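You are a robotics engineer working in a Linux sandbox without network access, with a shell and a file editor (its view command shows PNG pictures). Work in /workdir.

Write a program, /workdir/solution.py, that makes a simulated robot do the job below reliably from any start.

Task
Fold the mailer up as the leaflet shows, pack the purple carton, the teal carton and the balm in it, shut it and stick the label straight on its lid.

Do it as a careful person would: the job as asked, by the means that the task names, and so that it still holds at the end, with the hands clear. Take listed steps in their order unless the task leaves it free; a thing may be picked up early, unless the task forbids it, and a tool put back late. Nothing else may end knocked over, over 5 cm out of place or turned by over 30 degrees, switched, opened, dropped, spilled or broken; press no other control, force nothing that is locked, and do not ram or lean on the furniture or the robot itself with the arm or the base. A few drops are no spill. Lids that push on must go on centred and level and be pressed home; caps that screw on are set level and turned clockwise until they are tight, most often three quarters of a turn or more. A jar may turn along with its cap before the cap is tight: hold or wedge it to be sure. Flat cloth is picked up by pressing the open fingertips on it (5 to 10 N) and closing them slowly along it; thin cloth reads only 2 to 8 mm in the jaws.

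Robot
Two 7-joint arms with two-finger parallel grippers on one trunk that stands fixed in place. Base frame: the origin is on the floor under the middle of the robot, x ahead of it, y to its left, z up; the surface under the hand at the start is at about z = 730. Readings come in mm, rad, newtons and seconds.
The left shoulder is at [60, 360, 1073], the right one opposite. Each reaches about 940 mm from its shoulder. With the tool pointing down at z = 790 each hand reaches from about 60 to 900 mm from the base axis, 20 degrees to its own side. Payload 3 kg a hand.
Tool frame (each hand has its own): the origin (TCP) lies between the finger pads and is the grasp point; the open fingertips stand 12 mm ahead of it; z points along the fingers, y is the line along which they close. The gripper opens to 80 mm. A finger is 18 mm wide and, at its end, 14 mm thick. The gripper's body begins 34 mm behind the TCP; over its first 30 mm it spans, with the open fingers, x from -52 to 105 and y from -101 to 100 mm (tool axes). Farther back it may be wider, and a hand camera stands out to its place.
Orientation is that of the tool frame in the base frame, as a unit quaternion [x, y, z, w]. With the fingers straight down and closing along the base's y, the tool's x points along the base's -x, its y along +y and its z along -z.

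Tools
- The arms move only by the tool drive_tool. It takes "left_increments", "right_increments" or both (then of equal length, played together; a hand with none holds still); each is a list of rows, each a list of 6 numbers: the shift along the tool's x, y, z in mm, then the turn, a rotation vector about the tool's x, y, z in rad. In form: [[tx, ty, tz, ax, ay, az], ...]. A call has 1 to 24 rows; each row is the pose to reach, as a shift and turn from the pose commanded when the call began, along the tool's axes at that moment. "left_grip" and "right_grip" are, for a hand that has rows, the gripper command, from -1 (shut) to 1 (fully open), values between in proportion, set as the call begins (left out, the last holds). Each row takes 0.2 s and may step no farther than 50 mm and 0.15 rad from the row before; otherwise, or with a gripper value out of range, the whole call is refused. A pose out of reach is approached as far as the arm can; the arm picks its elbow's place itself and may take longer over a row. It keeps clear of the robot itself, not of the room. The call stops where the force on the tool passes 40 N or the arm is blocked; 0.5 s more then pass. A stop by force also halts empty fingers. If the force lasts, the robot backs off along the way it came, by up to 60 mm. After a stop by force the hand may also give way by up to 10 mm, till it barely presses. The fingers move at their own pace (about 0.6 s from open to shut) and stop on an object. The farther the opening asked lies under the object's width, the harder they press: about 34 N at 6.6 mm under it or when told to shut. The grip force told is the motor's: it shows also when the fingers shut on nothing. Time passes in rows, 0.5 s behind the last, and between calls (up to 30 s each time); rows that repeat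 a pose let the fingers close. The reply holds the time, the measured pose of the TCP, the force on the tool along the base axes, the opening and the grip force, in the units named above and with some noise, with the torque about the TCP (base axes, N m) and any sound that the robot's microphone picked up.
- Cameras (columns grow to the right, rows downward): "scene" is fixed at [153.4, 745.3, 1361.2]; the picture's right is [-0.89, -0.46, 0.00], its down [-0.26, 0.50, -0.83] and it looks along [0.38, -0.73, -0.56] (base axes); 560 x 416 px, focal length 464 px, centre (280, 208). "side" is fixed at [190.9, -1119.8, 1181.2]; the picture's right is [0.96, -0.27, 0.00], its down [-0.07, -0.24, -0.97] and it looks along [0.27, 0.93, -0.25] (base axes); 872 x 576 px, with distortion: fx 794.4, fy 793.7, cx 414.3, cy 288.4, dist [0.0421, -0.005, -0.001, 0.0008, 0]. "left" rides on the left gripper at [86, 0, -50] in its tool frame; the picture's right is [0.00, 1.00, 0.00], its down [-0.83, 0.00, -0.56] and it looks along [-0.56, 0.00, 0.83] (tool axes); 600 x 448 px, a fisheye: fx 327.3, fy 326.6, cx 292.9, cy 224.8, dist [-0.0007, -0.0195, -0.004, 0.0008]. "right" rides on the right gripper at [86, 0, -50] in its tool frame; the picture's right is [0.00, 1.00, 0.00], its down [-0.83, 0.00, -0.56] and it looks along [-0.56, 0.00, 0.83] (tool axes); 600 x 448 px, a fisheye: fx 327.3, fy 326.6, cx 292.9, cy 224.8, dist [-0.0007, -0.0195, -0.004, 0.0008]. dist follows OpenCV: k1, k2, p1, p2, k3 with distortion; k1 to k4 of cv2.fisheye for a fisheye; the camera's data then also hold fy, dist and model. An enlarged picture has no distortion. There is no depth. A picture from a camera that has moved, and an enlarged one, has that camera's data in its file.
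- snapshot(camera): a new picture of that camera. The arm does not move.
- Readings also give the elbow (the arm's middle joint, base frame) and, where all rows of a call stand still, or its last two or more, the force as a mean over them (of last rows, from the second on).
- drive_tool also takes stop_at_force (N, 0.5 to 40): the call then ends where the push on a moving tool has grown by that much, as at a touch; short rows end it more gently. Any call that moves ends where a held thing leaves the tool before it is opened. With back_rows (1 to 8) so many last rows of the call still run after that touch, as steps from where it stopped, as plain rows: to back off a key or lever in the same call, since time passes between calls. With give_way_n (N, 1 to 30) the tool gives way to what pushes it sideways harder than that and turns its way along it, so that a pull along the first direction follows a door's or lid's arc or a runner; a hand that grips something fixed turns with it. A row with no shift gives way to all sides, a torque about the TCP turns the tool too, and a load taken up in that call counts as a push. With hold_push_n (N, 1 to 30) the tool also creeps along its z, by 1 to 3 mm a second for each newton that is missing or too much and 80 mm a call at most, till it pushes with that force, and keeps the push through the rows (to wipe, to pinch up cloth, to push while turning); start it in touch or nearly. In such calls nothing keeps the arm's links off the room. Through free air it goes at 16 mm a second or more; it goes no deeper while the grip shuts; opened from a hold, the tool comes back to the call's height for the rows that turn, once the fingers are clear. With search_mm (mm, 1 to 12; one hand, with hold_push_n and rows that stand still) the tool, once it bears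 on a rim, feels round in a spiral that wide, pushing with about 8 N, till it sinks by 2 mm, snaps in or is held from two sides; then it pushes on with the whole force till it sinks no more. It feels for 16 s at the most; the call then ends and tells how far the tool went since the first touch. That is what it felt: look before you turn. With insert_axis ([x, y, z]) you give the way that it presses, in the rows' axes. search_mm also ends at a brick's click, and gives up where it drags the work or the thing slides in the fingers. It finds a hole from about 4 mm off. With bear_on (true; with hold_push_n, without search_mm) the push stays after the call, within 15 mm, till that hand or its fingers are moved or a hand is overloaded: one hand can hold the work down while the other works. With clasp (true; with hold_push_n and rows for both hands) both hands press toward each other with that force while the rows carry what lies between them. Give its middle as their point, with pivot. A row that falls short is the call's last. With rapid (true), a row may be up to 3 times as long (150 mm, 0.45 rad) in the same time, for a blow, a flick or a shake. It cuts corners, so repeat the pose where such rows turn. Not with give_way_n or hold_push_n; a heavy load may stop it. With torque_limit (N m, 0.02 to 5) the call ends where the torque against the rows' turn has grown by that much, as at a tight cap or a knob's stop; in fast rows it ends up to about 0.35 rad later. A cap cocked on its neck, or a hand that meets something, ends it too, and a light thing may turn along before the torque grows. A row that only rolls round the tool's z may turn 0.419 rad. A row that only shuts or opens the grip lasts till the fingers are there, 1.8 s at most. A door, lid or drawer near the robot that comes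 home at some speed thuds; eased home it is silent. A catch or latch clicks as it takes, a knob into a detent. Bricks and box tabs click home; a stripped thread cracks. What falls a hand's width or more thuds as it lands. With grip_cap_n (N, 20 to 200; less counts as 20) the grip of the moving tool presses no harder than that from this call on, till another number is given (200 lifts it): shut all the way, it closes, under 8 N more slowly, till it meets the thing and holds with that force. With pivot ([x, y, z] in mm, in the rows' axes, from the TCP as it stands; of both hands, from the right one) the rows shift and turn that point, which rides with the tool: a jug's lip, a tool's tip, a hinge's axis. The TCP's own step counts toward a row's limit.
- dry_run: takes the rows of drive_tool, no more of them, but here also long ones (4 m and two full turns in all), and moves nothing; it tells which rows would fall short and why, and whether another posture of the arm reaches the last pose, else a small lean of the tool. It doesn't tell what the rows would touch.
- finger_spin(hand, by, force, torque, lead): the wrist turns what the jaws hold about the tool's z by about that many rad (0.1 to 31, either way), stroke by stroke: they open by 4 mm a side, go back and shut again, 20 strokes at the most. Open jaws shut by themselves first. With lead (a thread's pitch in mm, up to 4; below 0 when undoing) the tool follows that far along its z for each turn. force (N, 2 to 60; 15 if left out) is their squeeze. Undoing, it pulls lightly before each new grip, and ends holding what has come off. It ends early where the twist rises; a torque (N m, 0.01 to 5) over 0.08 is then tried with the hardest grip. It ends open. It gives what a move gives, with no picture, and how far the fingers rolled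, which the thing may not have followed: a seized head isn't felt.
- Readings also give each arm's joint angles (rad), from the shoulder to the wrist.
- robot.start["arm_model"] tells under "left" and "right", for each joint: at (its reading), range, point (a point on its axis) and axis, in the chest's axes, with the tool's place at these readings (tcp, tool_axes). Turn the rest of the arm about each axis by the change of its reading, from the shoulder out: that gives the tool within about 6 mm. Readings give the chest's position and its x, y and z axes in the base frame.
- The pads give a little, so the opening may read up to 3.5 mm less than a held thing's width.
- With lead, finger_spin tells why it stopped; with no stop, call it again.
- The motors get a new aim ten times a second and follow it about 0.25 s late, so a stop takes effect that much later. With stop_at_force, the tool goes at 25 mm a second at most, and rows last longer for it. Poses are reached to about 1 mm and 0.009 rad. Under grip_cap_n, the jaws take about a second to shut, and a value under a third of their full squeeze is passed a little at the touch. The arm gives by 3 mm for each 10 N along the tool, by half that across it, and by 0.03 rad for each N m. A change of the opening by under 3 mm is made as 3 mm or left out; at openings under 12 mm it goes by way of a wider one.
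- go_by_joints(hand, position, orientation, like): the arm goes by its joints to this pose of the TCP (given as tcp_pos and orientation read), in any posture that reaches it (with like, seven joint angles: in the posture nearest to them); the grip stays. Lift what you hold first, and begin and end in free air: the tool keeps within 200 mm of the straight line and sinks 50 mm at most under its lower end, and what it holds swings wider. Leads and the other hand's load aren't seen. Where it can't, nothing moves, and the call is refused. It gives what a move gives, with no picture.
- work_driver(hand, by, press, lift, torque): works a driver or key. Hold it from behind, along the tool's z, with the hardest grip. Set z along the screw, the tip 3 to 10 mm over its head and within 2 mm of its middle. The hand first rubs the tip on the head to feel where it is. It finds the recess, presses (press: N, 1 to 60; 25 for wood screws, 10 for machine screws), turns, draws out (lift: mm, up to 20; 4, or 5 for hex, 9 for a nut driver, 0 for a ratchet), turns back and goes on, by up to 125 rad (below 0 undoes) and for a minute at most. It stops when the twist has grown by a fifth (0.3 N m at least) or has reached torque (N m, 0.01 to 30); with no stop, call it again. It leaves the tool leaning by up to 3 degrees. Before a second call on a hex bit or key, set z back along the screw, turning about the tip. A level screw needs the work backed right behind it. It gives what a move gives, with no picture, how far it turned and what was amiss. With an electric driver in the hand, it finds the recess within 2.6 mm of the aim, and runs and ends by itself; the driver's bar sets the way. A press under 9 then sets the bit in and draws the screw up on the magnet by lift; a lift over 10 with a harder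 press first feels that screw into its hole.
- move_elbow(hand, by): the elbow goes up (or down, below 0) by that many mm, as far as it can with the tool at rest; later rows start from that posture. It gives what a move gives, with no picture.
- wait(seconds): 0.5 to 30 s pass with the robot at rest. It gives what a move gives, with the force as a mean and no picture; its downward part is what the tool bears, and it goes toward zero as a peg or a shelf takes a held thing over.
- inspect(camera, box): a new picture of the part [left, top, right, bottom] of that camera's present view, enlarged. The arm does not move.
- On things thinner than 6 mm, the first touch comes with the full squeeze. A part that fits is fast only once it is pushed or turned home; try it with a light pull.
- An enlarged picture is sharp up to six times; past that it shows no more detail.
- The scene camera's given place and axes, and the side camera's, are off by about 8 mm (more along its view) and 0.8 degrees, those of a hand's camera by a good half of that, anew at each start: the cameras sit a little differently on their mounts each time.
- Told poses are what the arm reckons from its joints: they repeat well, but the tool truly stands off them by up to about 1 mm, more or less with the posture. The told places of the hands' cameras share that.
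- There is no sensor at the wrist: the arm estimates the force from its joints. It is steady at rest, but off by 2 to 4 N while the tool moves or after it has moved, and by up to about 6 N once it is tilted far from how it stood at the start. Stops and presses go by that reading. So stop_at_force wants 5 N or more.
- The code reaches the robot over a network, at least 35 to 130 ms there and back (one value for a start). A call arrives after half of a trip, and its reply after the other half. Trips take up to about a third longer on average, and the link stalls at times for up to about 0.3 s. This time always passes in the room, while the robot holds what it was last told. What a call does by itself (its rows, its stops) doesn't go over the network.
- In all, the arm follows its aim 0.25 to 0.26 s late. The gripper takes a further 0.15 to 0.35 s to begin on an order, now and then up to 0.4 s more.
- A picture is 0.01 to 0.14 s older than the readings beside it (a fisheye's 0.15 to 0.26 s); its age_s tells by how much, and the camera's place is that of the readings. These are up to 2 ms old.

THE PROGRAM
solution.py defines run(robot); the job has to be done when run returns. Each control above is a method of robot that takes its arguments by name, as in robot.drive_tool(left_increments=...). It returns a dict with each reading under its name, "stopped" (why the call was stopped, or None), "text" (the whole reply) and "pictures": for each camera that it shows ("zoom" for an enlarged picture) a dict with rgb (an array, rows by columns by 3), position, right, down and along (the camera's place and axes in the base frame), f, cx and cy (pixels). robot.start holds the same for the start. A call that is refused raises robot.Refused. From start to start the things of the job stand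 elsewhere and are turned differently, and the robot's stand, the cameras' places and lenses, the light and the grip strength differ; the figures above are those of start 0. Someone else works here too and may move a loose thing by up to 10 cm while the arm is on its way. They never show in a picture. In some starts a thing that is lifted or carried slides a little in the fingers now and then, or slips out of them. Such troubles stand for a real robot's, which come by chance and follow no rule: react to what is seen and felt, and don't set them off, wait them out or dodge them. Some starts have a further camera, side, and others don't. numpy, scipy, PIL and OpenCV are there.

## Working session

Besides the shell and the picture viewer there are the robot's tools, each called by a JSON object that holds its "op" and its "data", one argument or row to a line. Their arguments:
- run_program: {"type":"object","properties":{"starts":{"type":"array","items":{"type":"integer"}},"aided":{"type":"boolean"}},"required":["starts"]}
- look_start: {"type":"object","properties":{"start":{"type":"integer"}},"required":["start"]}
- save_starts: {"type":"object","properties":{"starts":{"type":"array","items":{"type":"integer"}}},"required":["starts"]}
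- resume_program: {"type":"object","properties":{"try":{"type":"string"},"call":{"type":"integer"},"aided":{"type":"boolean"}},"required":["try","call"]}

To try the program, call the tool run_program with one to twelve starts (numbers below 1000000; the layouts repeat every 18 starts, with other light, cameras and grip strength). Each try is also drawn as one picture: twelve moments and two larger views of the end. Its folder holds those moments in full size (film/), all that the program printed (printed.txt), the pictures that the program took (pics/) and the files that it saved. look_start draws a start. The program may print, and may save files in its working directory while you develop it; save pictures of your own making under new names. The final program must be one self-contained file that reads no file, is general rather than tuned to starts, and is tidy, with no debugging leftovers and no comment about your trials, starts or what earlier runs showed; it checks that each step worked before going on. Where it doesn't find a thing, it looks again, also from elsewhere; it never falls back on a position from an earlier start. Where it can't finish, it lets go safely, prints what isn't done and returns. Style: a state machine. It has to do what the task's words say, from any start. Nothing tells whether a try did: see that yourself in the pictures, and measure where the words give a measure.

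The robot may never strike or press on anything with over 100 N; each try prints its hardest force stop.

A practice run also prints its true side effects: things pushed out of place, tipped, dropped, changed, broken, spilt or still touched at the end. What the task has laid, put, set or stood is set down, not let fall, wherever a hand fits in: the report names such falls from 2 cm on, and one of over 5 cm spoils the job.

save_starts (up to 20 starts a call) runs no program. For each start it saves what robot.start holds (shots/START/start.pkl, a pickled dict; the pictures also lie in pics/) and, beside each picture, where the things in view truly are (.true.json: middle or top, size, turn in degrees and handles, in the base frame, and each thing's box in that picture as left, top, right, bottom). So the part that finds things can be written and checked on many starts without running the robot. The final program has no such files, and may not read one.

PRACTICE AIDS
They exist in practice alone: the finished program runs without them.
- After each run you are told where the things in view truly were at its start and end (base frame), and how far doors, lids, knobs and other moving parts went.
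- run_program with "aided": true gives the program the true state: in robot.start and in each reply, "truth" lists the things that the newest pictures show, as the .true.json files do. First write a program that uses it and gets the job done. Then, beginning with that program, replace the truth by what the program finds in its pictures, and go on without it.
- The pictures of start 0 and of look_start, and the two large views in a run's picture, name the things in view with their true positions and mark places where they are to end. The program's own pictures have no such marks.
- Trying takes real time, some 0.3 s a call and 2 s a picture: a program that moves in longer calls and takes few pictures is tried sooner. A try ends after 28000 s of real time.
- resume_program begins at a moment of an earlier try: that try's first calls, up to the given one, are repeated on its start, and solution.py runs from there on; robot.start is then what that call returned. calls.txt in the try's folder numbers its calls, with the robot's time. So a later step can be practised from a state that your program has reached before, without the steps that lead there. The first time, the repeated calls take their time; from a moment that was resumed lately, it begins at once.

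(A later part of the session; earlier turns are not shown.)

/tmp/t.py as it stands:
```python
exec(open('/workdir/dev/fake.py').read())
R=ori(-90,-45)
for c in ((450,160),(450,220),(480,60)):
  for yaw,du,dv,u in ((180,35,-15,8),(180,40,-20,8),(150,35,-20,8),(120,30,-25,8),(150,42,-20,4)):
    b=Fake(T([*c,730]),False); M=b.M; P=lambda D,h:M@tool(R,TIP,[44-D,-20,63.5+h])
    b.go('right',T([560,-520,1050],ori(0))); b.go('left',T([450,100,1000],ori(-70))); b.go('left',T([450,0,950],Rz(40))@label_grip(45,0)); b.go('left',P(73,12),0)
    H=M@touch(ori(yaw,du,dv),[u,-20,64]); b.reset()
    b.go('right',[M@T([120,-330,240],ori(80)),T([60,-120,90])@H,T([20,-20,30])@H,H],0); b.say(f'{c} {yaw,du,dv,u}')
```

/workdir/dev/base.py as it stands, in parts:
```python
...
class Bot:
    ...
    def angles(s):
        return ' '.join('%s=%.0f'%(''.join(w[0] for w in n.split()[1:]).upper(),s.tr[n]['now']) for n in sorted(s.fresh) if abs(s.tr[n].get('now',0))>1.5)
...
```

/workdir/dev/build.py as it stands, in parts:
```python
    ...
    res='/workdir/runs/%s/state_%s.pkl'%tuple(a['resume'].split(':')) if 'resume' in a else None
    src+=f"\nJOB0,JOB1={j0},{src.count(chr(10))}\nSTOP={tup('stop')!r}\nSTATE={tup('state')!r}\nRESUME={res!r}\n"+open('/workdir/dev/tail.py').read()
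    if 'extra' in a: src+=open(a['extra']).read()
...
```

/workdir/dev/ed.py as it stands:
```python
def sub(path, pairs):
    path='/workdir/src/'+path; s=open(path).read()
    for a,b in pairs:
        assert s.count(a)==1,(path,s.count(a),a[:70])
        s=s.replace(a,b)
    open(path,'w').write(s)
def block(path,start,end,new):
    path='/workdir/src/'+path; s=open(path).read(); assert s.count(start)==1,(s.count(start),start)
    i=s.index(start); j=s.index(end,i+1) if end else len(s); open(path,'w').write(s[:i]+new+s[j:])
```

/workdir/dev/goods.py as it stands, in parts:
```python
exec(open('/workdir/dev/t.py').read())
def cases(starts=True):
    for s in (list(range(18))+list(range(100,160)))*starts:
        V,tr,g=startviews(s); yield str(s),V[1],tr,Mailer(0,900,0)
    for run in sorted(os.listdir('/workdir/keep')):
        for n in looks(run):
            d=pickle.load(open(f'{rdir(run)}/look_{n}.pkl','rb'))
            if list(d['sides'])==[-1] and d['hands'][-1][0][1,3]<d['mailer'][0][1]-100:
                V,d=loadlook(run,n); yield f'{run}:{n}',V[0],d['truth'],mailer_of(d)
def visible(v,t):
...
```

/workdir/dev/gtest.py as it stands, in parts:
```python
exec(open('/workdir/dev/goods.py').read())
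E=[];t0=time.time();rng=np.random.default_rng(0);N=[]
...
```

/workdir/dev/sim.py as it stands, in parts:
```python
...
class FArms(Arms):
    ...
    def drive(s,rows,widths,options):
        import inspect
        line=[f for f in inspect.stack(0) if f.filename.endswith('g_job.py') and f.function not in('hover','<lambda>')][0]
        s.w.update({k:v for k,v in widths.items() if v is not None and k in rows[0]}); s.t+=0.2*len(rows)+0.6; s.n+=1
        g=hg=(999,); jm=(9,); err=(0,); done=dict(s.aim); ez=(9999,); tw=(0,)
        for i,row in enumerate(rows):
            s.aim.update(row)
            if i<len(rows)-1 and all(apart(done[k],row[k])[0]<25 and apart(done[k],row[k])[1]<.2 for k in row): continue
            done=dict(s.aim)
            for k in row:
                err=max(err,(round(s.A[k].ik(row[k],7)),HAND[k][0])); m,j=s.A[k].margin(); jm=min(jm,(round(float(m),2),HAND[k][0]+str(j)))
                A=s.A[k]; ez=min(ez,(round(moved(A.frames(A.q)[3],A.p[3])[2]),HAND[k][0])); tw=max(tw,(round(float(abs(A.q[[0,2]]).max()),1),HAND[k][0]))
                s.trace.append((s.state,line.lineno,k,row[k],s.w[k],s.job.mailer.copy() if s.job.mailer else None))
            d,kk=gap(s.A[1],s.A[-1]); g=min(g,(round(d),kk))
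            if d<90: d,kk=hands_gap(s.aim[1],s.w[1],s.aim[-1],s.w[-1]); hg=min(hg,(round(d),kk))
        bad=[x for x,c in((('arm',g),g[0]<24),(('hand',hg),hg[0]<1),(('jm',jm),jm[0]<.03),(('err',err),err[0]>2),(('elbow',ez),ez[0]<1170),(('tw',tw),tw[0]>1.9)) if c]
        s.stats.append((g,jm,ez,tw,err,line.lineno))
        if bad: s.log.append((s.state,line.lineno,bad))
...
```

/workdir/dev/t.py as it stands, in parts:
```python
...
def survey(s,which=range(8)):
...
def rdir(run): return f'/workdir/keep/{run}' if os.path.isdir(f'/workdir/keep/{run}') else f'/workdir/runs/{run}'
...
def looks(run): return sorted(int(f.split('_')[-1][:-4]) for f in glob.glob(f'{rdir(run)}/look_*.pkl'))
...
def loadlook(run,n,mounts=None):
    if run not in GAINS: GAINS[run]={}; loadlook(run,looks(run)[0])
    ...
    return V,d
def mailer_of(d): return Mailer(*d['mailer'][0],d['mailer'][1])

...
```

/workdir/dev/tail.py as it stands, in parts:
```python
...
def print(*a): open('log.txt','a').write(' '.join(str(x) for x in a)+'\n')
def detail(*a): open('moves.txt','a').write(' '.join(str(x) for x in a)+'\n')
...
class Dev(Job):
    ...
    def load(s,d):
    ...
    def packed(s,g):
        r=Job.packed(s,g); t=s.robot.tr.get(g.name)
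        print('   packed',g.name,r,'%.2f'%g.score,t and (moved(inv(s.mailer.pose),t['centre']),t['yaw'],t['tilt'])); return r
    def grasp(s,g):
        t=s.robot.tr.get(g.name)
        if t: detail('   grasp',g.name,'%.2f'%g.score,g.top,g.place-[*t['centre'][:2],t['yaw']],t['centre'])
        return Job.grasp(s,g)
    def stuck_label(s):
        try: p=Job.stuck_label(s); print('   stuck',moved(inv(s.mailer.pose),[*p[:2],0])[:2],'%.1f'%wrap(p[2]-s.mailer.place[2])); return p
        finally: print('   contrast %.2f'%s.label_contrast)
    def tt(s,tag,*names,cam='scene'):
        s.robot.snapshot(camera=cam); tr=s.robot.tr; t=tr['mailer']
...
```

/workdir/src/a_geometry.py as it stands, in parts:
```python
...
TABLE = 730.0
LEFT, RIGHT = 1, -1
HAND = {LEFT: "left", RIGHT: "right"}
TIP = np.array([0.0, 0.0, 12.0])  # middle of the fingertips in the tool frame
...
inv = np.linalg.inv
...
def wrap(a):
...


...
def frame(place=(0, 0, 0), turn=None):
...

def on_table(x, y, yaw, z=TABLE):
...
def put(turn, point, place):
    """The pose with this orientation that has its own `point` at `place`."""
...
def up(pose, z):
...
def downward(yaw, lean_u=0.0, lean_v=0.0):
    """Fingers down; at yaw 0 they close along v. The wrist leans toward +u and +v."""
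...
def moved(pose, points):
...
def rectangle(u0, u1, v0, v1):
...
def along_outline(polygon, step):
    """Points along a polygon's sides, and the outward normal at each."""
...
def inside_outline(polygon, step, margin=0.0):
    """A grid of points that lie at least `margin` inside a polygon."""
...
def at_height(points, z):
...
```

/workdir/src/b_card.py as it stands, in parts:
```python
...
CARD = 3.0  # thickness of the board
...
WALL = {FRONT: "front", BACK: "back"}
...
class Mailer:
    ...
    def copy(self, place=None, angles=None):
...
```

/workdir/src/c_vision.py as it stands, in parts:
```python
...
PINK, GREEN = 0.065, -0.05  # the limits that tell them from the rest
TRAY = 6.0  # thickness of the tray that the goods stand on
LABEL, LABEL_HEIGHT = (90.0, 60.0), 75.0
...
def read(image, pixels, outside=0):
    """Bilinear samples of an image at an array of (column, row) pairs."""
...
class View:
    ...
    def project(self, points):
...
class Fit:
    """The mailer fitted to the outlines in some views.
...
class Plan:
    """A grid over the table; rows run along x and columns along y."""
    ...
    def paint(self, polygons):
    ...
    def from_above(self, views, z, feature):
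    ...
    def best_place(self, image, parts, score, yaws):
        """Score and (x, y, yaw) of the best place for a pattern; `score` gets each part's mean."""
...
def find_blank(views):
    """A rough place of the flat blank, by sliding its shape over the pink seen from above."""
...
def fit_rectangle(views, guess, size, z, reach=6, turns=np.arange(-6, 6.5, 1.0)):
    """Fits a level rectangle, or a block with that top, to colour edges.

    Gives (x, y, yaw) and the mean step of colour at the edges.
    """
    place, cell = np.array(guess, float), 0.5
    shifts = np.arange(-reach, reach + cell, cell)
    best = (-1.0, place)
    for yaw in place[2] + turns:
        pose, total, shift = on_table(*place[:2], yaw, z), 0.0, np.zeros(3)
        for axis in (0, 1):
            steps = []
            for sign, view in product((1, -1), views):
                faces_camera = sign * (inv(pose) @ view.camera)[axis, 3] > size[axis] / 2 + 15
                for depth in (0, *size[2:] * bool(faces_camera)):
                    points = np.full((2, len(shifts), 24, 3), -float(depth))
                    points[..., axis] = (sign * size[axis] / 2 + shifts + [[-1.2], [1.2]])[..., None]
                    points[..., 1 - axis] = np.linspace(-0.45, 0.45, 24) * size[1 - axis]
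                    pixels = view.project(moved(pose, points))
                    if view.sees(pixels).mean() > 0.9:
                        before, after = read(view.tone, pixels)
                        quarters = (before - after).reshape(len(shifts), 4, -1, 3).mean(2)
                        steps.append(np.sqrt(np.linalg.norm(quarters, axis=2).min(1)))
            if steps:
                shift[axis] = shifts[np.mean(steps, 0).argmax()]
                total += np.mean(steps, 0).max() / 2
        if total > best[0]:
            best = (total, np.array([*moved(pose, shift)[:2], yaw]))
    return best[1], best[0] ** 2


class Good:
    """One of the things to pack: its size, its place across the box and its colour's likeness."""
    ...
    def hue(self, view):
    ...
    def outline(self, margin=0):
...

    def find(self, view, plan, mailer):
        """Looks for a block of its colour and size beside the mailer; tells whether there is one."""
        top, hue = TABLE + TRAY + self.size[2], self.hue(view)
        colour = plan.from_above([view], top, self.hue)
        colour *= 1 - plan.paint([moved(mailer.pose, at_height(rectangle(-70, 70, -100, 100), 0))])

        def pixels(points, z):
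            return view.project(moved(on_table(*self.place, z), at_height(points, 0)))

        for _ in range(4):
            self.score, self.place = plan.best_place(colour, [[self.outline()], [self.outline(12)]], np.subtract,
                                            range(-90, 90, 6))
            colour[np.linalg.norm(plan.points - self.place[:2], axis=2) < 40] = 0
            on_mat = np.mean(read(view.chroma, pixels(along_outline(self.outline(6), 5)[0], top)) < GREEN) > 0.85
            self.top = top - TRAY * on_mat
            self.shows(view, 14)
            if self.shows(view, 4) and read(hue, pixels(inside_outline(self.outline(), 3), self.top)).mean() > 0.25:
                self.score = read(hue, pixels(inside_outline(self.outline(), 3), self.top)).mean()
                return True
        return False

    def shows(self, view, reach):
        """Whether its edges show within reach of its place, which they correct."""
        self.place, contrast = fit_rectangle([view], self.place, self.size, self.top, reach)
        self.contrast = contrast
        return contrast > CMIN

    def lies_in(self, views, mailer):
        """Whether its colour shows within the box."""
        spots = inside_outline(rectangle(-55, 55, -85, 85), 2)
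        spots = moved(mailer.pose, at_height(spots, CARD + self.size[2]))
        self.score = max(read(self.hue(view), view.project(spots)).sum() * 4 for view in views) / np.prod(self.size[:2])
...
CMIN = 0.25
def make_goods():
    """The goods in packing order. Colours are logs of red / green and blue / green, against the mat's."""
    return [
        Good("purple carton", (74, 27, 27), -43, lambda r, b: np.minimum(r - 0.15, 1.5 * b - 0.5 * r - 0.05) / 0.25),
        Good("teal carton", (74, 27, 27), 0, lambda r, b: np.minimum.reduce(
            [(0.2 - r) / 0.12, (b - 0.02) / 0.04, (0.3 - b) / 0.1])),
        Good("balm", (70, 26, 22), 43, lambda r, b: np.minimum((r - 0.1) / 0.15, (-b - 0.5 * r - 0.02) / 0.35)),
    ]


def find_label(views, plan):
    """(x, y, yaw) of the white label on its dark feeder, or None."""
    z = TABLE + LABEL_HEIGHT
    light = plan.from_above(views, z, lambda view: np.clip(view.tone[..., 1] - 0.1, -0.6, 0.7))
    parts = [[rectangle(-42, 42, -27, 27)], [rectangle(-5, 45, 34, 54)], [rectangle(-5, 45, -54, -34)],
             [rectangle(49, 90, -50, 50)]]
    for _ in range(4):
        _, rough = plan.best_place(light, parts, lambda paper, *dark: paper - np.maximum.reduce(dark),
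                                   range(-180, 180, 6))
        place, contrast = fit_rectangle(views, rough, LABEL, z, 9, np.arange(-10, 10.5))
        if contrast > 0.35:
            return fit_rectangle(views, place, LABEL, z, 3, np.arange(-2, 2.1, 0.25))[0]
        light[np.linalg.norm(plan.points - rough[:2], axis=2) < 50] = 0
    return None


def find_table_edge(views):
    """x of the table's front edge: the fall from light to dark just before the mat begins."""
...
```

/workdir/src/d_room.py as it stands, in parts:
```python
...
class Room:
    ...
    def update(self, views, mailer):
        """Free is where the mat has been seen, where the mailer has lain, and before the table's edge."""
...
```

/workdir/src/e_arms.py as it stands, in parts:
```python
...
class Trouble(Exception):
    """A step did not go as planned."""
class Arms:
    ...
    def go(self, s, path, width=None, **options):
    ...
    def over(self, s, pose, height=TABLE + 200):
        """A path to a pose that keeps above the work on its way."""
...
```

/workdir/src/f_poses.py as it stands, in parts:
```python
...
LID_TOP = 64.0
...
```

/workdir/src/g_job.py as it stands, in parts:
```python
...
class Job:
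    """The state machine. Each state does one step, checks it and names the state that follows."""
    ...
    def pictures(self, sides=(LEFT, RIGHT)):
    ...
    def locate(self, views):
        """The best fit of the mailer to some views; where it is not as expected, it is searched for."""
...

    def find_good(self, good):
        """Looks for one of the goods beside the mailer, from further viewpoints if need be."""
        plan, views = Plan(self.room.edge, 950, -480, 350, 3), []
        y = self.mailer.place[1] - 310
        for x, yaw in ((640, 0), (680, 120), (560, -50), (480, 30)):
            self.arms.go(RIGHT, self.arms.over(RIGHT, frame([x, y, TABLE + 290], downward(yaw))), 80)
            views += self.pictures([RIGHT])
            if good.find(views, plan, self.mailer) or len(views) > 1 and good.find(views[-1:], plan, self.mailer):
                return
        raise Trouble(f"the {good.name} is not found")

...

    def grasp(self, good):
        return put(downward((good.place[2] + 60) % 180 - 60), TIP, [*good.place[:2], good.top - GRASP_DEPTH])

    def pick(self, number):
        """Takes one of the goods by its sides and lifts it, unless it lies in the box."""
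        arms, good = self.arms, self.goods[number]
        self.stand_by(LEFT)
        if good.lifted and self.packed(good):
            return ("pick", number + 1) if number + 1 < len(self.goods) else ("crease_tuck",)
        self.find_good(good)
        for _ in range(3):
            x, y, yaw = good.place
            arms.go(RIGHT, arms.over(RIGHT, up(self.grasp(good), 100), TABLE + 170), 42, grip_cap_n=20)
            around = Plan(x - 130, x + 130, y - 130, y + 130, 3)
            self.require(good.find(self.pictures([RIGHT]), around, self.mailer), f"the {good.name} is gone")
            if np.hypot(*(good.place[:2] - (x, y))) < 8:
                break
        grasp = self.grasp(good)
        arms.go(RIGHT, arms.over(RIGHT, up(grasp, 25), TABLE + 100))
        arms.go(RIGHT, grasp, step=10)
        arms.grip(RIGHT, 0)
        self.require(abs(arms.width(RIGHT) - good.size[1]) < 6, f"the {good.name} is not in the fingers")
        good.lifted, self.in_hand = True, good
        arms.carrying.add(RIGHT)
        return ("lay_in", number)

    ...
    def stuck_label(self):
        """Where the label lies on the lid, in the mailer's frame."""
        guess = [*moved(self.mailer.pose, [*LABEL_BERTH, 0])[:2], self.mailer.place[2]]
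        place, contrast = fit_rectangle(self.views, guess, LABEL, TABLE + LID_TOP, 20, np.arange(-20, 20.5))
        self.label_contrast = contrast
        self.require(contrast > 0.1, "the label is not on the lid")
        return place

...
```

View /workdir/v/a.png

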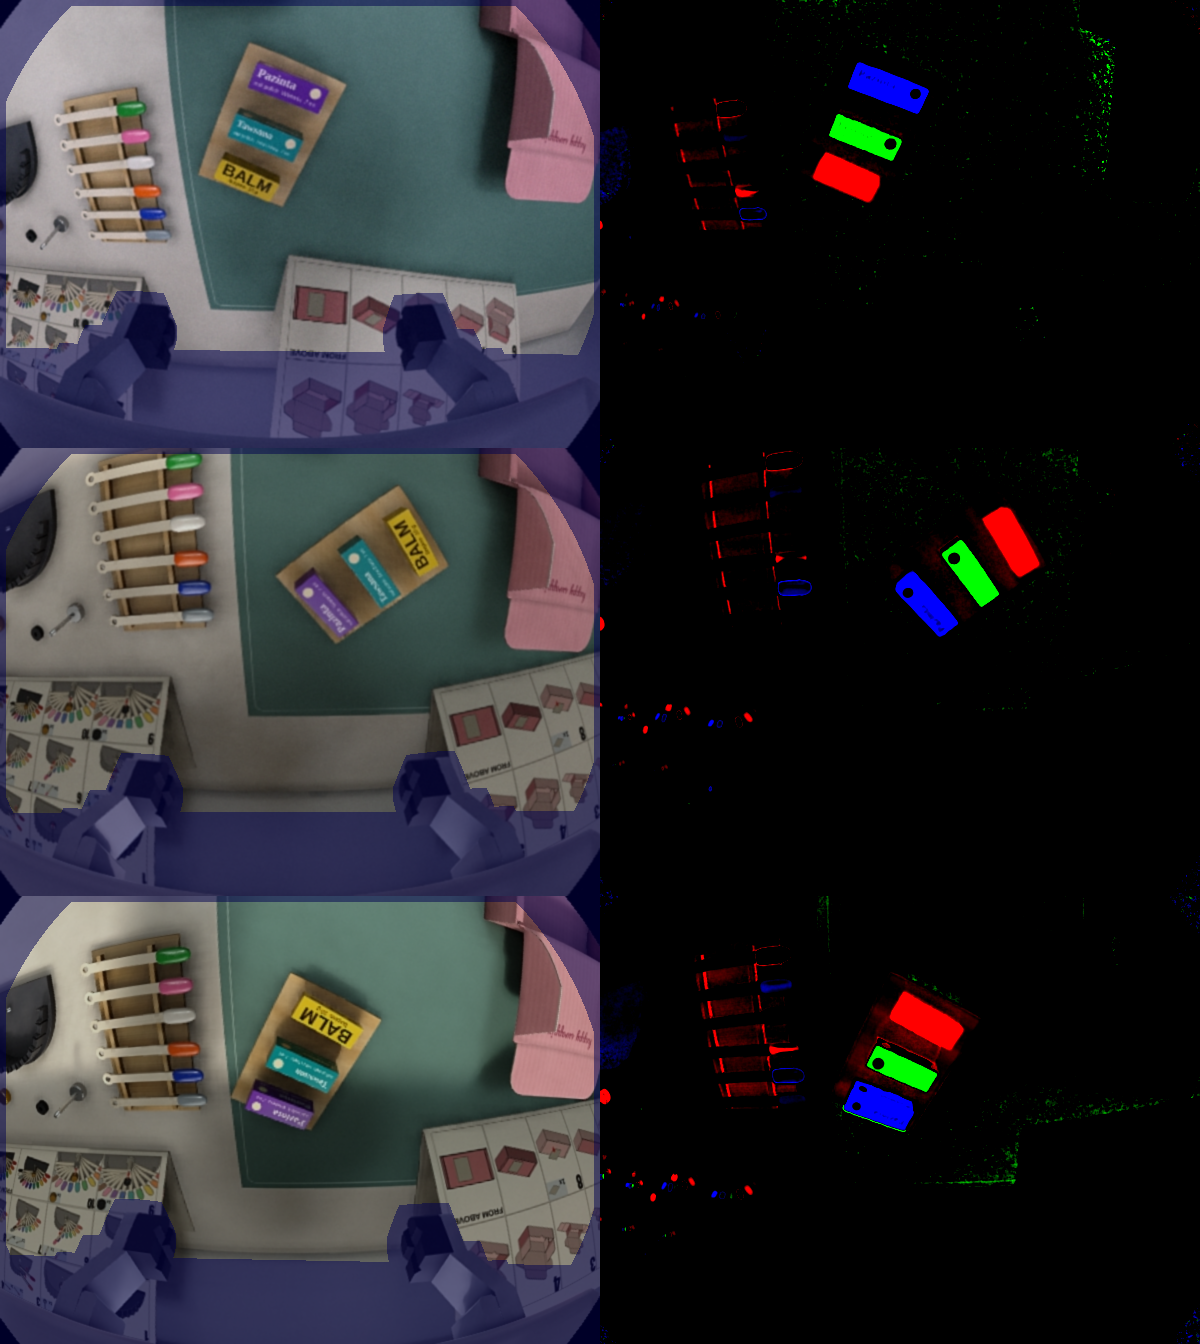

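```bash
cd /workdir && cat > /tmp/z.py <<'E'
exec(open('/workdir/dev/goods.py').read())
V,d=loadlook('089_start15',352); v=V[0]; g=make_goods()[0]
o=Good.shows
def sh(s,v,r):
    p=s.place.copy(); k=o(s,v,r); print(p,s.place,s.contrast,s.top,s.score); return k
Good.shows=sh
g.find(v,Plan(300,950,-480,350,3),mailer_of(d))
E
python /tmp/z.py
```

```text
[ 612. -192.   66.] [ 598.6 -187.7   66. ] 0.5411635 763.0 0.48036554
[ 598.6 -187.7   66. ] [ 598. -189.   66.] 0.20586027 763.0 0.48036554
[ 747. -372.   72.] [ 734.8 -376.6   78. ] 0.10625799 763.0 0.032803893
[ 734.8 -376.6   78. ] [ 738.1 -377.5   74. ] 0.0903443 763.0 0.032803893
[ 642. -378.  -90.] [ 633.7 -382.8  -88. ] 0.112656556 763.0 0.007048133
[ 633.7 -382.8  -88. ] [ 633.2 -386.8  -89. ] 0.14393155 763.0 0.007048133
[525.  15. -90.] [518.   15.7 -96. ] 0.06031843 763.0 0.0014779654
[518.   15.7 -96. ] [ 516.6   18.6 -102. ] 0.047038864 763.0 0.0014779654
```

```bash
cd /workdir && cat > /tmp/e.py <<'E'
exec(open('dev/ed.py').read())
sub('c_vision.py',[("steps.append(np.sqrt(np.linalg.norm(quarters, axis=2).min(1)))","steps.append(np.log(np.clip(np.linalg.norm(quarters, axis=2).min(1) + 0.04, 0, 1.2)))"),
("best = (-1.0, place)","best = (-np.inf, place)"),("return best[1], best[0] ** 2","return best[1], math.exp(best[0])"),
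("""            if steps:
                shift[axis] = shifts[np.mean(steps, 0).argmax()]
                total += np.mean(steps, 0).max() / 2
""","""            scores = np.mean(steps or [-np.inf], 0) - 0.3 * (shifts / 14) ** 2
            shift[axis] = shifts[scores.argmax()]
            total += scores.max() / 2
""")])
E
python /tmp/e.py && python dev/gtest.py
```

```text
MISS 0 balm 0.03 c0.16; OFF 1 False balm 0.38 c0.27 [-1.  24.2] 2.0 758.0 [736.0, 758.0]
MISS 2 purple carton 0.01 c0.09; MISS 3 purple carton 0.03 c0.11; MISS 3 teal carton 0.02 c0.00; OFF 3 False balm 0.67 c0.33 [ 0.8 31.1] 4.0 758.0 [736.0, 758.0]
MISS 10 purple carton 0.01 c0.12; MISS 15 balm 0.04 c0.25; MISS 100 purple carton 0.05 c0.50; OFF 102 False purple carton 0.34 c0.33 [18.6  5.7] -2.0 763.0 [736.0, 763.0]
OFF 104 False purple carton 0.79 c0.34 [  2.5 -27.2] 0.0 763.0 [736.0, 763.0]
MISS 105 purple carton 0.02 c0.12; OFF 105 False balm 0.76 c0.26 [-15.6  24.4] 0.0 758.0 [736.0, 758.0]
MISS 108 purple carton 0.06 c0.13; MISS 108 teal carton 0.03 c0.16; MISS 108 balm 0.10 c0.24; MISS 109 teal carton 0.03 c0.06; MISS 109 balm 0.03 c0.17; MISS 113 balm 0.05 c0.15; MISS 118 teal carton 0.01 c0.07; MISS 123 teal carton 0.06 c0.11; OFF 123 False balm 0.59 c0.25 [-6.  32.5] 1.0 758.0 [736.0, 758.0]
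MISS 126 purple carton 0.05 c0.11; MISS 126 teal carton 0.04 c0.10; MISS 126 balm 0.01 c0.09; MISS 127 purple carton 0.04 c0.11; OFF 127 False balm 0.64 c0.34 [ 7.6 28. ] 1.0 758.0 [736.0, 758.0]
MISS 128 purple carton 0.06 c0.11; MISS 129 purple carton 0.03 c0.12; OFF 129 False teal carton 0.61 c0.38 [16.6 37.1] 2.0 763.0 [736.0, 763.0]
OFF 129 False balm 0.71 c0.28 [ 7.3 34.8] 2.0 758.0 [736.0, 758.0]
MISS 133 balm 0.03 c0.20; MISS 140 purple carton 0.04 c0.14; MISS 140 teal carton 0.02 c0.07; MISS 140 balm 0.02 c0.14; MISS 141 balm 0.03 c0.13; MISS 142 purple carton 0.01 c0.11; MISS 146 balm 0.03 c0.20; MISS 149 teal carton 0.04 c0.00; OFF 149 False balm 0.51 c0.34 [ 7.1 27.1] 2.0 758.0 [736.0, 758.0]
MISS 151 balm 0.01 c0.16; MISS 159 balm 0.01 c0.16; OFF 089_start15:355 True teal carton 1.00 c0.47 [-0.4  3.1] -0.9 763.0 [736.0, 763.0]
OFF 089_start15:375 True balm 1.00 c0.43 [0.9 3. ] -1.8 758.0 [736.0, 758.0]
OFF 089_start15:378 True balm 1.00 c0.63 [1.2 3.4] -0.9 758.0 [736.0, 758.0]
OFF 089_start15:404 True balm 1.00 c0.52 [1.4 3.2] -1.0 758.0 [736.0, 758.0]
OFF 089_start4:474 False purple carton 0.66 c0.37 [-0.9  6.7] -3.0 763.0 [736.0, 763.0]

 start 188 mean [ 1.1  2.1 -0.1] sd [4.6 7.3 1. ] min score 0.34 contrast [25.4 34.1 55.1 93.1]

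 far 46 mean [ 0.2  0.9 -0.3] sd [1.1 1.2 0.6] min score 0.64 contrast [36.7 47.9 57.7 86.8]

 close 47 mean [-0.3  1.1 -0.6] sd [1.2 1.9 0.6] min score 1.00 contrast [39.9 44.4 62.9 96.4]
neg [ 0.   7.   8.8 13.2 19.3 38.8] 126.93263459205627
```

```bash
cd /workdir && cat > /tmp/e.py <<'E'
exec(open('dev/ed.py').read())
block('c_vision.py','    def find(self, view, plan, mailer):','def make_goods','''    def find(self, view, plan, mailer):
        """Looks for a block of its colour and size beside the mailer; tells whether there is one."""
        top, pattern = TABLE + TRAY + self.size[2], [[self.outline()], [self.outline(12)]]
        colour = plan.from_above([view], top, self.hue)
        colour *= 1 - plan.paint([moved(mailer.pose, at_height(rectangle(-70, 70, -100, 100), 0))])

        def sample(image, points):
            return read(image, view.project(moved(on_table(*self.place, top), at_height(points, 0))))

        for _ in range(3):
            _, self.place = plan.best_place(colour, pattern, np.subtract, range(-90, 90, 6))
            colour[np.linalg.norm(plan.points - self.place[:2], axis=2) < 40] = 0
            on_mat = np.mean(sample(view.chroma, along_outline(self.outline(6), 5)[0]) < GREEN) > 0.85
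            self.top = top - TRAY * on_mat
            self.shows(view, 14)
            if self.shows(view, 4) and sample(self.hue(view), inside_outline(self.outline(), 3)).mean() > 0.3:
                return True
        return False

    def shows(self, view, reach):
        """Whether its edges show within reach of its place, which they correct."""
        self.place, contrast = fit_rectangle([view], self.place, self.size, self.top, reach)
        return contrast > 0.25

    def share_in(self, view, mailer):
        """How much of its top shows within the box."""
        spots = moved(mailer.pose, at_height(inside_outline(rectangle(-55, 55, -85, 85), 2), CARD + self.size[2]))
        return read(self.hue(view), view.project(spots)).sum() * 4 / np.prod(self.size[:2])


''')
block('g_job.py','    def find_good(self, good):','    def grasp(self','''    def approach(self, good):
        """Looks for one of the goods beside the mailer, brings the hand over it and makes sure that it is still there."""
        arms, plan, y = self.arms, Plan(self.room.edge, 950, -480, 350, 3), self.mailer.place[1] - 310
        for x, yaw in ((680, 0), (680, 120), (560, -50), (720, 60), (480, 30)):
            arms.go(RIGHT, arms.over(RIGHT, frame([x, y, TABLE + 290], downward(yaw))), 80)
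            if good.find(*self.pictures([RIGHT]), plan, self.mailer):
                arms.go(RIGHT, arms.over(RIGHT, up(self.grasp(good), 100), TABLE + 170), 42, grip_cap_n=20)
                if good.shows(*self.pictures([RIGHT]), 8):
                    return
        raise Trouble(f"the {good.name} is not found")

    def packed(self, good):
        """Looks into the box, if need be from a second side, as a top may glare."""
        arms = self.arms
        for yaw, v in ((0, 0), (70, -40)):
            arms.go(RIGHT, arms.over(RIGHT, self.mailer.pose @ put(downward(yaw), TIP, [10, v, 195])), 80)
            if good.share_in(*self.pictures([RIGHT]), self.mailer) > 0.35:
                return True
        return False

''')
block('g_job.py','        self.find_good(good)\n','        grasp = self.grasp(good)\n        arms.go(RIGHT, arms.over(RIGHT, up(grasp, 25)','        self.approach(good)\n')
s=open('dev/tail.py').read()
s=s.replace("print('   packed',g.name,r,'%.2f'%g.score,","print('   packed',g.name,r,").replace("g.name,'%.2f'%g.score,g.top","g.name,g.top")
s=s.replace("""        try: p=Job.stuck_label(s); print('   stuck',moved(inv(s.mailer.pose),[*p[:2],0])[:2],'%.1f'%wrap(p[2]-s.mailer.place[2])); return p
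        finally: print('   contrast %.2f'%s.label_contrast)
""","""        p=Job.stuck_label(s); print('   stuck',moved(inv(s.mailer.pose),[*p[:2],0])[:2],'%.1f'%wrap(p[2]-s.mailer.place[2])); return p
""")
s+="""
_fr=fit_rectangle
def fit_rectangle(*a,**k):
    r=_fr(*a,**k); detail('   rect',r[0],'%.2f'%r[1]); return r
_si=Good.share_in
def _share(s,*a): r=_si(s,*a); detail('   share',s.name,'%.2f'%r); return r
Good.share_in=_share
"""
open('dev/tail.py','w').write(s)
sub('g_job.py',[("        self.label_contrast = contrast\n","")])
E
python /tmp/e.py; ls data | head -30; cat > dev/ltest.py <<'E'
exec(open('/workdir/dev/t.py').read())
_fr=fit_rectangle; C=[]
def fit_rectangle(*a,**k):
    r=_fr(*a,**k); C.append(round(r[1],2)); return r
def lab(tag,V,tr,plan):
    C.clear(); p=find_label(V,plan); t=tr.get('label')
    return f"label {None if p is None else np.array([*p[:2]-t['centre'][:2],wrap(p[2]-t['yaw']-90)])} {C}"
def surv(tag,V,tr):
    for s in HAND: V[0].mounts[s][:]=0
    m=Fit(V[:4],find_blank(V[:4]),calibrate=True).mailer; fit=Fit(V,m,calibrate=True,reaches=(10,7,5,3,3,2,2)); t=tr['mailer']
    e=find_table_edge(V); print(tag,'blank',fit.mailer.place-[*t['centre'][:2],t['yaw']+90],'%.2f'%fit.share,'edge',e and round(e),lab(tag,V,tr,Plan(e or 300,900,-500,700,4)))
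if '-d' in sys.argv:
  for f in sorted(glob.glob('/workdir/data/s*.pkl')):
    s=int(f.split('/s')[-1][:-4]); surv(s,*survey(s))
for run in sorted(os.listdir('/workdir/keep')):
    L=looks(run); V=[]; tr={}; mo={1:np.zeros(6),-1:np.zeros(6)}
    for n in L[:4]: v,d=loadlook(run,n,mo); V+=v; tr.update(d['truth'])
    surv(run,V,tr)
    for n in L[4:]:
        d=pickle.load(open(f'{rdir(run)}/look_{n}.pkl','rb')); t=d['truth'].get('label')
        if list(d['sides'])==[1]:
            V,d=loadlook(run,n); x,y=t['centre'][:2]; print('   ',n,lab(run,V,d['truth'],Plan(x-200,x+200,y-200,y+200,3)))
        elif t and t['centre'][2]<800 and len(d['sides'])==2:
            V,d=loadlook(run,n); m=mailer_of(d)
            p,c=fit_rectangle(V,[*moved(m.pose,[0,-19,0])[:2],m.place[2]],LABEL,TABLE+LID_TOP,20,np.arange(-20,20.5)); print('    stuck',n,np.array([*p[:2]-t['centre'][:2],wrap(p[2]-t['yaw']-90)]),'%.2f'%c)
E
time python dev/ltest.py -d
```

```text
fits.pkl
places.pkl
s0.pkl
s1.pkl
s10.pkl
s11.pkl
s12.pkl
s13.pkl
s14.pkl
s15.pkl
s16.pkl
s17.pkl
s2.pkl
s3.pkl
s4.pkl
s5.pkl
s6.pkl
s7.pkl
s8.pkl
s9.pkl
0 blank [-0.4 -0.5 -0.4] 0.96 edge 346 label [ 1.   1.8 -0.2] [0.61, 0.62]
1 blank [0.7 0.3 0.3] 0.91 edge 247 label [ 0.8  2.2 -0.5] [1.08, 1.07]
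10 blank [ 0.  -0.1 -0.1] 0.95 edge 296 label [-0.2  2.9  0. ] [0.64, 0.68]
11 blank [0.1 0.8 0.2] 0.89 edge 246 label [ 0.1  4.9 -0.2] [0.45, 0.45]
12 blank [-1.2  0.2 -0.3] 0.94 edge 346 label [-1.2  3.2 -0.8] [0.61, 0.61]
13 blank [ 0.8 -1.7 -0.3] 0.91 edge 297 label [ 0.3  0.3 -0.8] [0.78, 0.78]
14 blank [ 0.4 -2.2  0.1] 0.88 edge 247 label [-0.6  2.6 -0.8] [0.51, 0.51]
15 blank [-0.5  0.4 -0.1] 0.98 edge 346 label [1.3 0.4 0. ] [0.82, 0.85]
16 blank [-0.7  0.9  0.1] 0.92 edge 395 label [ 0.4  3.9 -1. ] [0.55, 0.54]
17 blank [ 0.3  1.3 -0.3] 0.85 edge 297 label [0.2 5.2 0.2] [0.48, 0.48]
2 blank [-1.1 -0.4  0.3] 0.95 edge 345 label [ 1.5  1.9 -0.8] [0.64, 0.64]
3 blank [-1.5 -0.5 -0.6] 0.87 edge 344 label [0.3 4.  0.2] [0.43, 0.45]
4 blank [-1.4 -0.  -0.8] 0.81 edge 245 label [-4.2  3.6 -1. ] [0.62, 0.53]
5 blank [-0.5 -0.5  0.1] 0.85 edge 247 label [2.1 4.2 1.5] [0.38, 0.37]
6 blank [-2.4 -0.1  0.1] 0.92 edge 244 label [-1.3  2.7  0.8] [0.95, 0.89]
7 blank [-1.  -0.6 -0.4] 0.97 edge 295 label [-0.2  1.8 -0.2] [0.83, 0.86]
8 blank [ 0.5 -0.3 -0.4] 0.96 edge 296 label [ 1.2  1.2 -0.2] [0.96, 0.96]
9 blank [-0.7 -1.5 -0.4] 0.92 edge 246 label [-0.1  1.5 -0.8] [0.56, 0.5]
080_start10 blank [ 0.   0.2 -0.1] 0.93 edge 296 label [ 0.2  1.8 -0.2] [0.63, 0.69]
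080_start11 blank [-0.9  0.5  0.5] 0.91 edge 246 label [ 0.2  3.5 -0.5] [0.42, 0.42]
080_start4 blank [-0.1 -2.1 -0.1] 0.87 edge 247 label [0.6 0.2 0.8] [0.8, 0.84]
080_start9 blank [-0.8 -1.8 -0.3] 0.93 edge 246 label [ 0.1 -0.5 -0.2] [0.66, 0.55]
089_start12 blank [-1.   0.5 -0.2] 0.98 edge 346 label [-0.3  2.2  0.2] [0.67, 0.69]
    448 label [-1.4 -0.3  0.5] [1.09, 1.1]
    stuck 470 [-1.1  0.9  0.8] 0.24
    stuck 491 [-0.7  1.1  0.7] 0.23
089_start13 blank [ 0.7 -0.7 -0.2] 0.93 edge 297 label [ 2.1  0.6 -0.8] [0.92, 0.96]
089_start15 blank [-1.3 -0.3 -0.2] 0.99 edge 345 label [-0.7  1.4 -0.5] [0.79, 0.8]
    482 label [-2.  -1.  -0.5] [0.89, 0.9]
    stuck 504 [-1.3 -0.8  0.1] 0.29
    stuck 524 [-1.9 -1.4  0. ] 0.28
089_start2 blank [-1.1  0.2  0.3] 0.97 edge 345 label [1.  2.2 0. ] [0.6, 0.62]
089_start4 blank [-0.2 -2.2 -0.1] 0.87 edge 247 label [ 0.4 -0.2 -0.2] [0.79, 0.79]
    597 label [-1.4 -1.7 -0.2] [0.99, 1.0]
    stuck 619 [ 0.4 -1.9 -0.3] 0.28
    stuck 640 [ 0.1 -1.8 -0.3] 0.27
089_start5 blank [-1.6 -1.5 -0.1] 0.90 edge 245 label [-0.   2.4  0. ] [0.4, 0.4]
089_start7 blank [-1.4 -0.  -0.2] 0.98 edge 295 label [0.3 1.3 0. ] [0.81, 0.86]
    450 label [-2.  -0.1 -0.2] [1.11, 1.12]
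    stuck 472 [-1.8  0.6  0.1] 0.29
    stuck 492 [-1.2  0.1  0. ] 0.28
089_start8 blank [-0.4 -0.3 -0.3] 0.96 edge 295 label [0.4 1.9 0.5] [1.02, 1.01]
    476 label [ 0.2 -0.9 -0.5] [0.56, 0.57]
    491 label [ 0.  -0.4 -0.2] [0.65, 0.65]
    508 label [ 0.2 -0.9 -0.5] [0.58, 0.59]
    524 label [ 0.2 -0.8 -0.8] [0.58, 0.6]
    541 label [-0.2 -1.1  0. ] [0.58, 0.58]
    557 label [ 0.2 -0.9 -0.8] [0.54, 0.55]
real	1m13.971s
user	1m13.088s
sys	0m0.734s
```

```bash
cd /workdir && python - <<'E'
exec(open('dev/ed.py').read())
sub('c_vision.py',[("if contrast > 0.35:","if contrast > 0.22:")]); sub('g_job.py',[("contrast > 0.1,","contrast > 0.11,")])
E
cat > dev/mtest.py <<'E'
exec(open('/workdir/dev/t.py').read())
TN={'front':'front wall','back':'back wall','lid':'lid','tuck':'tuck flap'}; SH={'front':'F','back':'B','lid':'L','tuck':'T'}
for _s in HAND:
    for _e in WALL: TN['ear',_s,_e]=f'{HAND[_s]} {WALL[_e]} ear'; SH['ear',_s,_e]=HAND[_s][0]+WALL[_e][0]+'e'
    for _k,_n in(('wing','lid wing'),('outer','outer wall'),('top','wall top'),('inner','inner wall')): TN[_k,_s]=f'{HAND[_s]} {_n}'; SH[_k,_s]=HAND[_s][0]+_k[0]
for run in sys.argv[1:]:
    seen={int(l.split()[1]) for l in open(rdir(run)+'/log.txt') if l.strip().startswith('see')}; S=[]; o=''
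    for n in looks(run):
        if n not in seen: continue
        V,d=loadlook(run,n); J=Job.__new__(Job); J.mailer=mailer_of(d); J.unsure=d['unsure']; f=J.locate(V); tr=d['truth']; t=tr['mailer']
        e=f.mailer.place-[*t['centre'][:2],t['yaw']+90]; e[2]=wrap(e[2]); S.append((f.share,f.doubt,*abs(e)))
        bad=[f"{SH[k]}={a:.0f}/{tr['mailer '+TN[k]]['now']:.0f}" for k,a in f.mailer.angles.items() if 'mailer '+TN[k] in tr and abs(a-tr['mailer '+TN[k]]['now'])>(14 if k[0] in('top','inner') else 7)]
        if bad: o+=f' |{n} '+' '.join(bad)
    S=np.array(S); print(run,len(S),'share %.2f'%S[:,0].min(),S[:,1:].max(0),o)
E
(python dev/mtest.py 089_start2 089_start8 089_start5 089_start13 > /tmp/a.txt &  python dev/mtest.py 089_start7 089_start12 089_start15 089_start4 > /tmp/b.txt; wait); cat /tmp/a.txt /tmp/b.txt
```

```text
089_start2 10 share 0.72 [0.4 1.8 1.  0.5]  |53 lfe=1/-10 rfe=3/-10 |76 rfe=0/-10 |93 lfe=3/-13 rfe=1/-13 |101 lfe=4/-13 rfe=4/-13 |123 rfe=2/-13 |141 lfe=7/-13 rfe=2/-13 |149 lfe=7/-13 rfe=2/-13 |167 lfe=5/-13 rfe=2/-13
089_start7 22 share 0.85 [0.6 2.2 1.2 0.6] 
089_start12 22 share 0.93 [0.5 1.6 2.4 0.6] 
089_start15 25 share 0.86 [0.5 2.1 1.2 0.3] 
089_start4 31 share 0.90 [0.5 0.8 2.4 0.5] Traceback (most recent call last):
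  File "/workdir/dev/mtest.py", line 10, in <module>
    V,d=loadlook(run,n); J=Job.__new__(Job); J.mailer=mailer_of(d); J.unsure=d['unsure']; f=J.locate(V); tr=d['truth']; t=tr['mailer']
                                                                                                                          ~~^^^^^^^^^^
KeyError: 'mailer'
```

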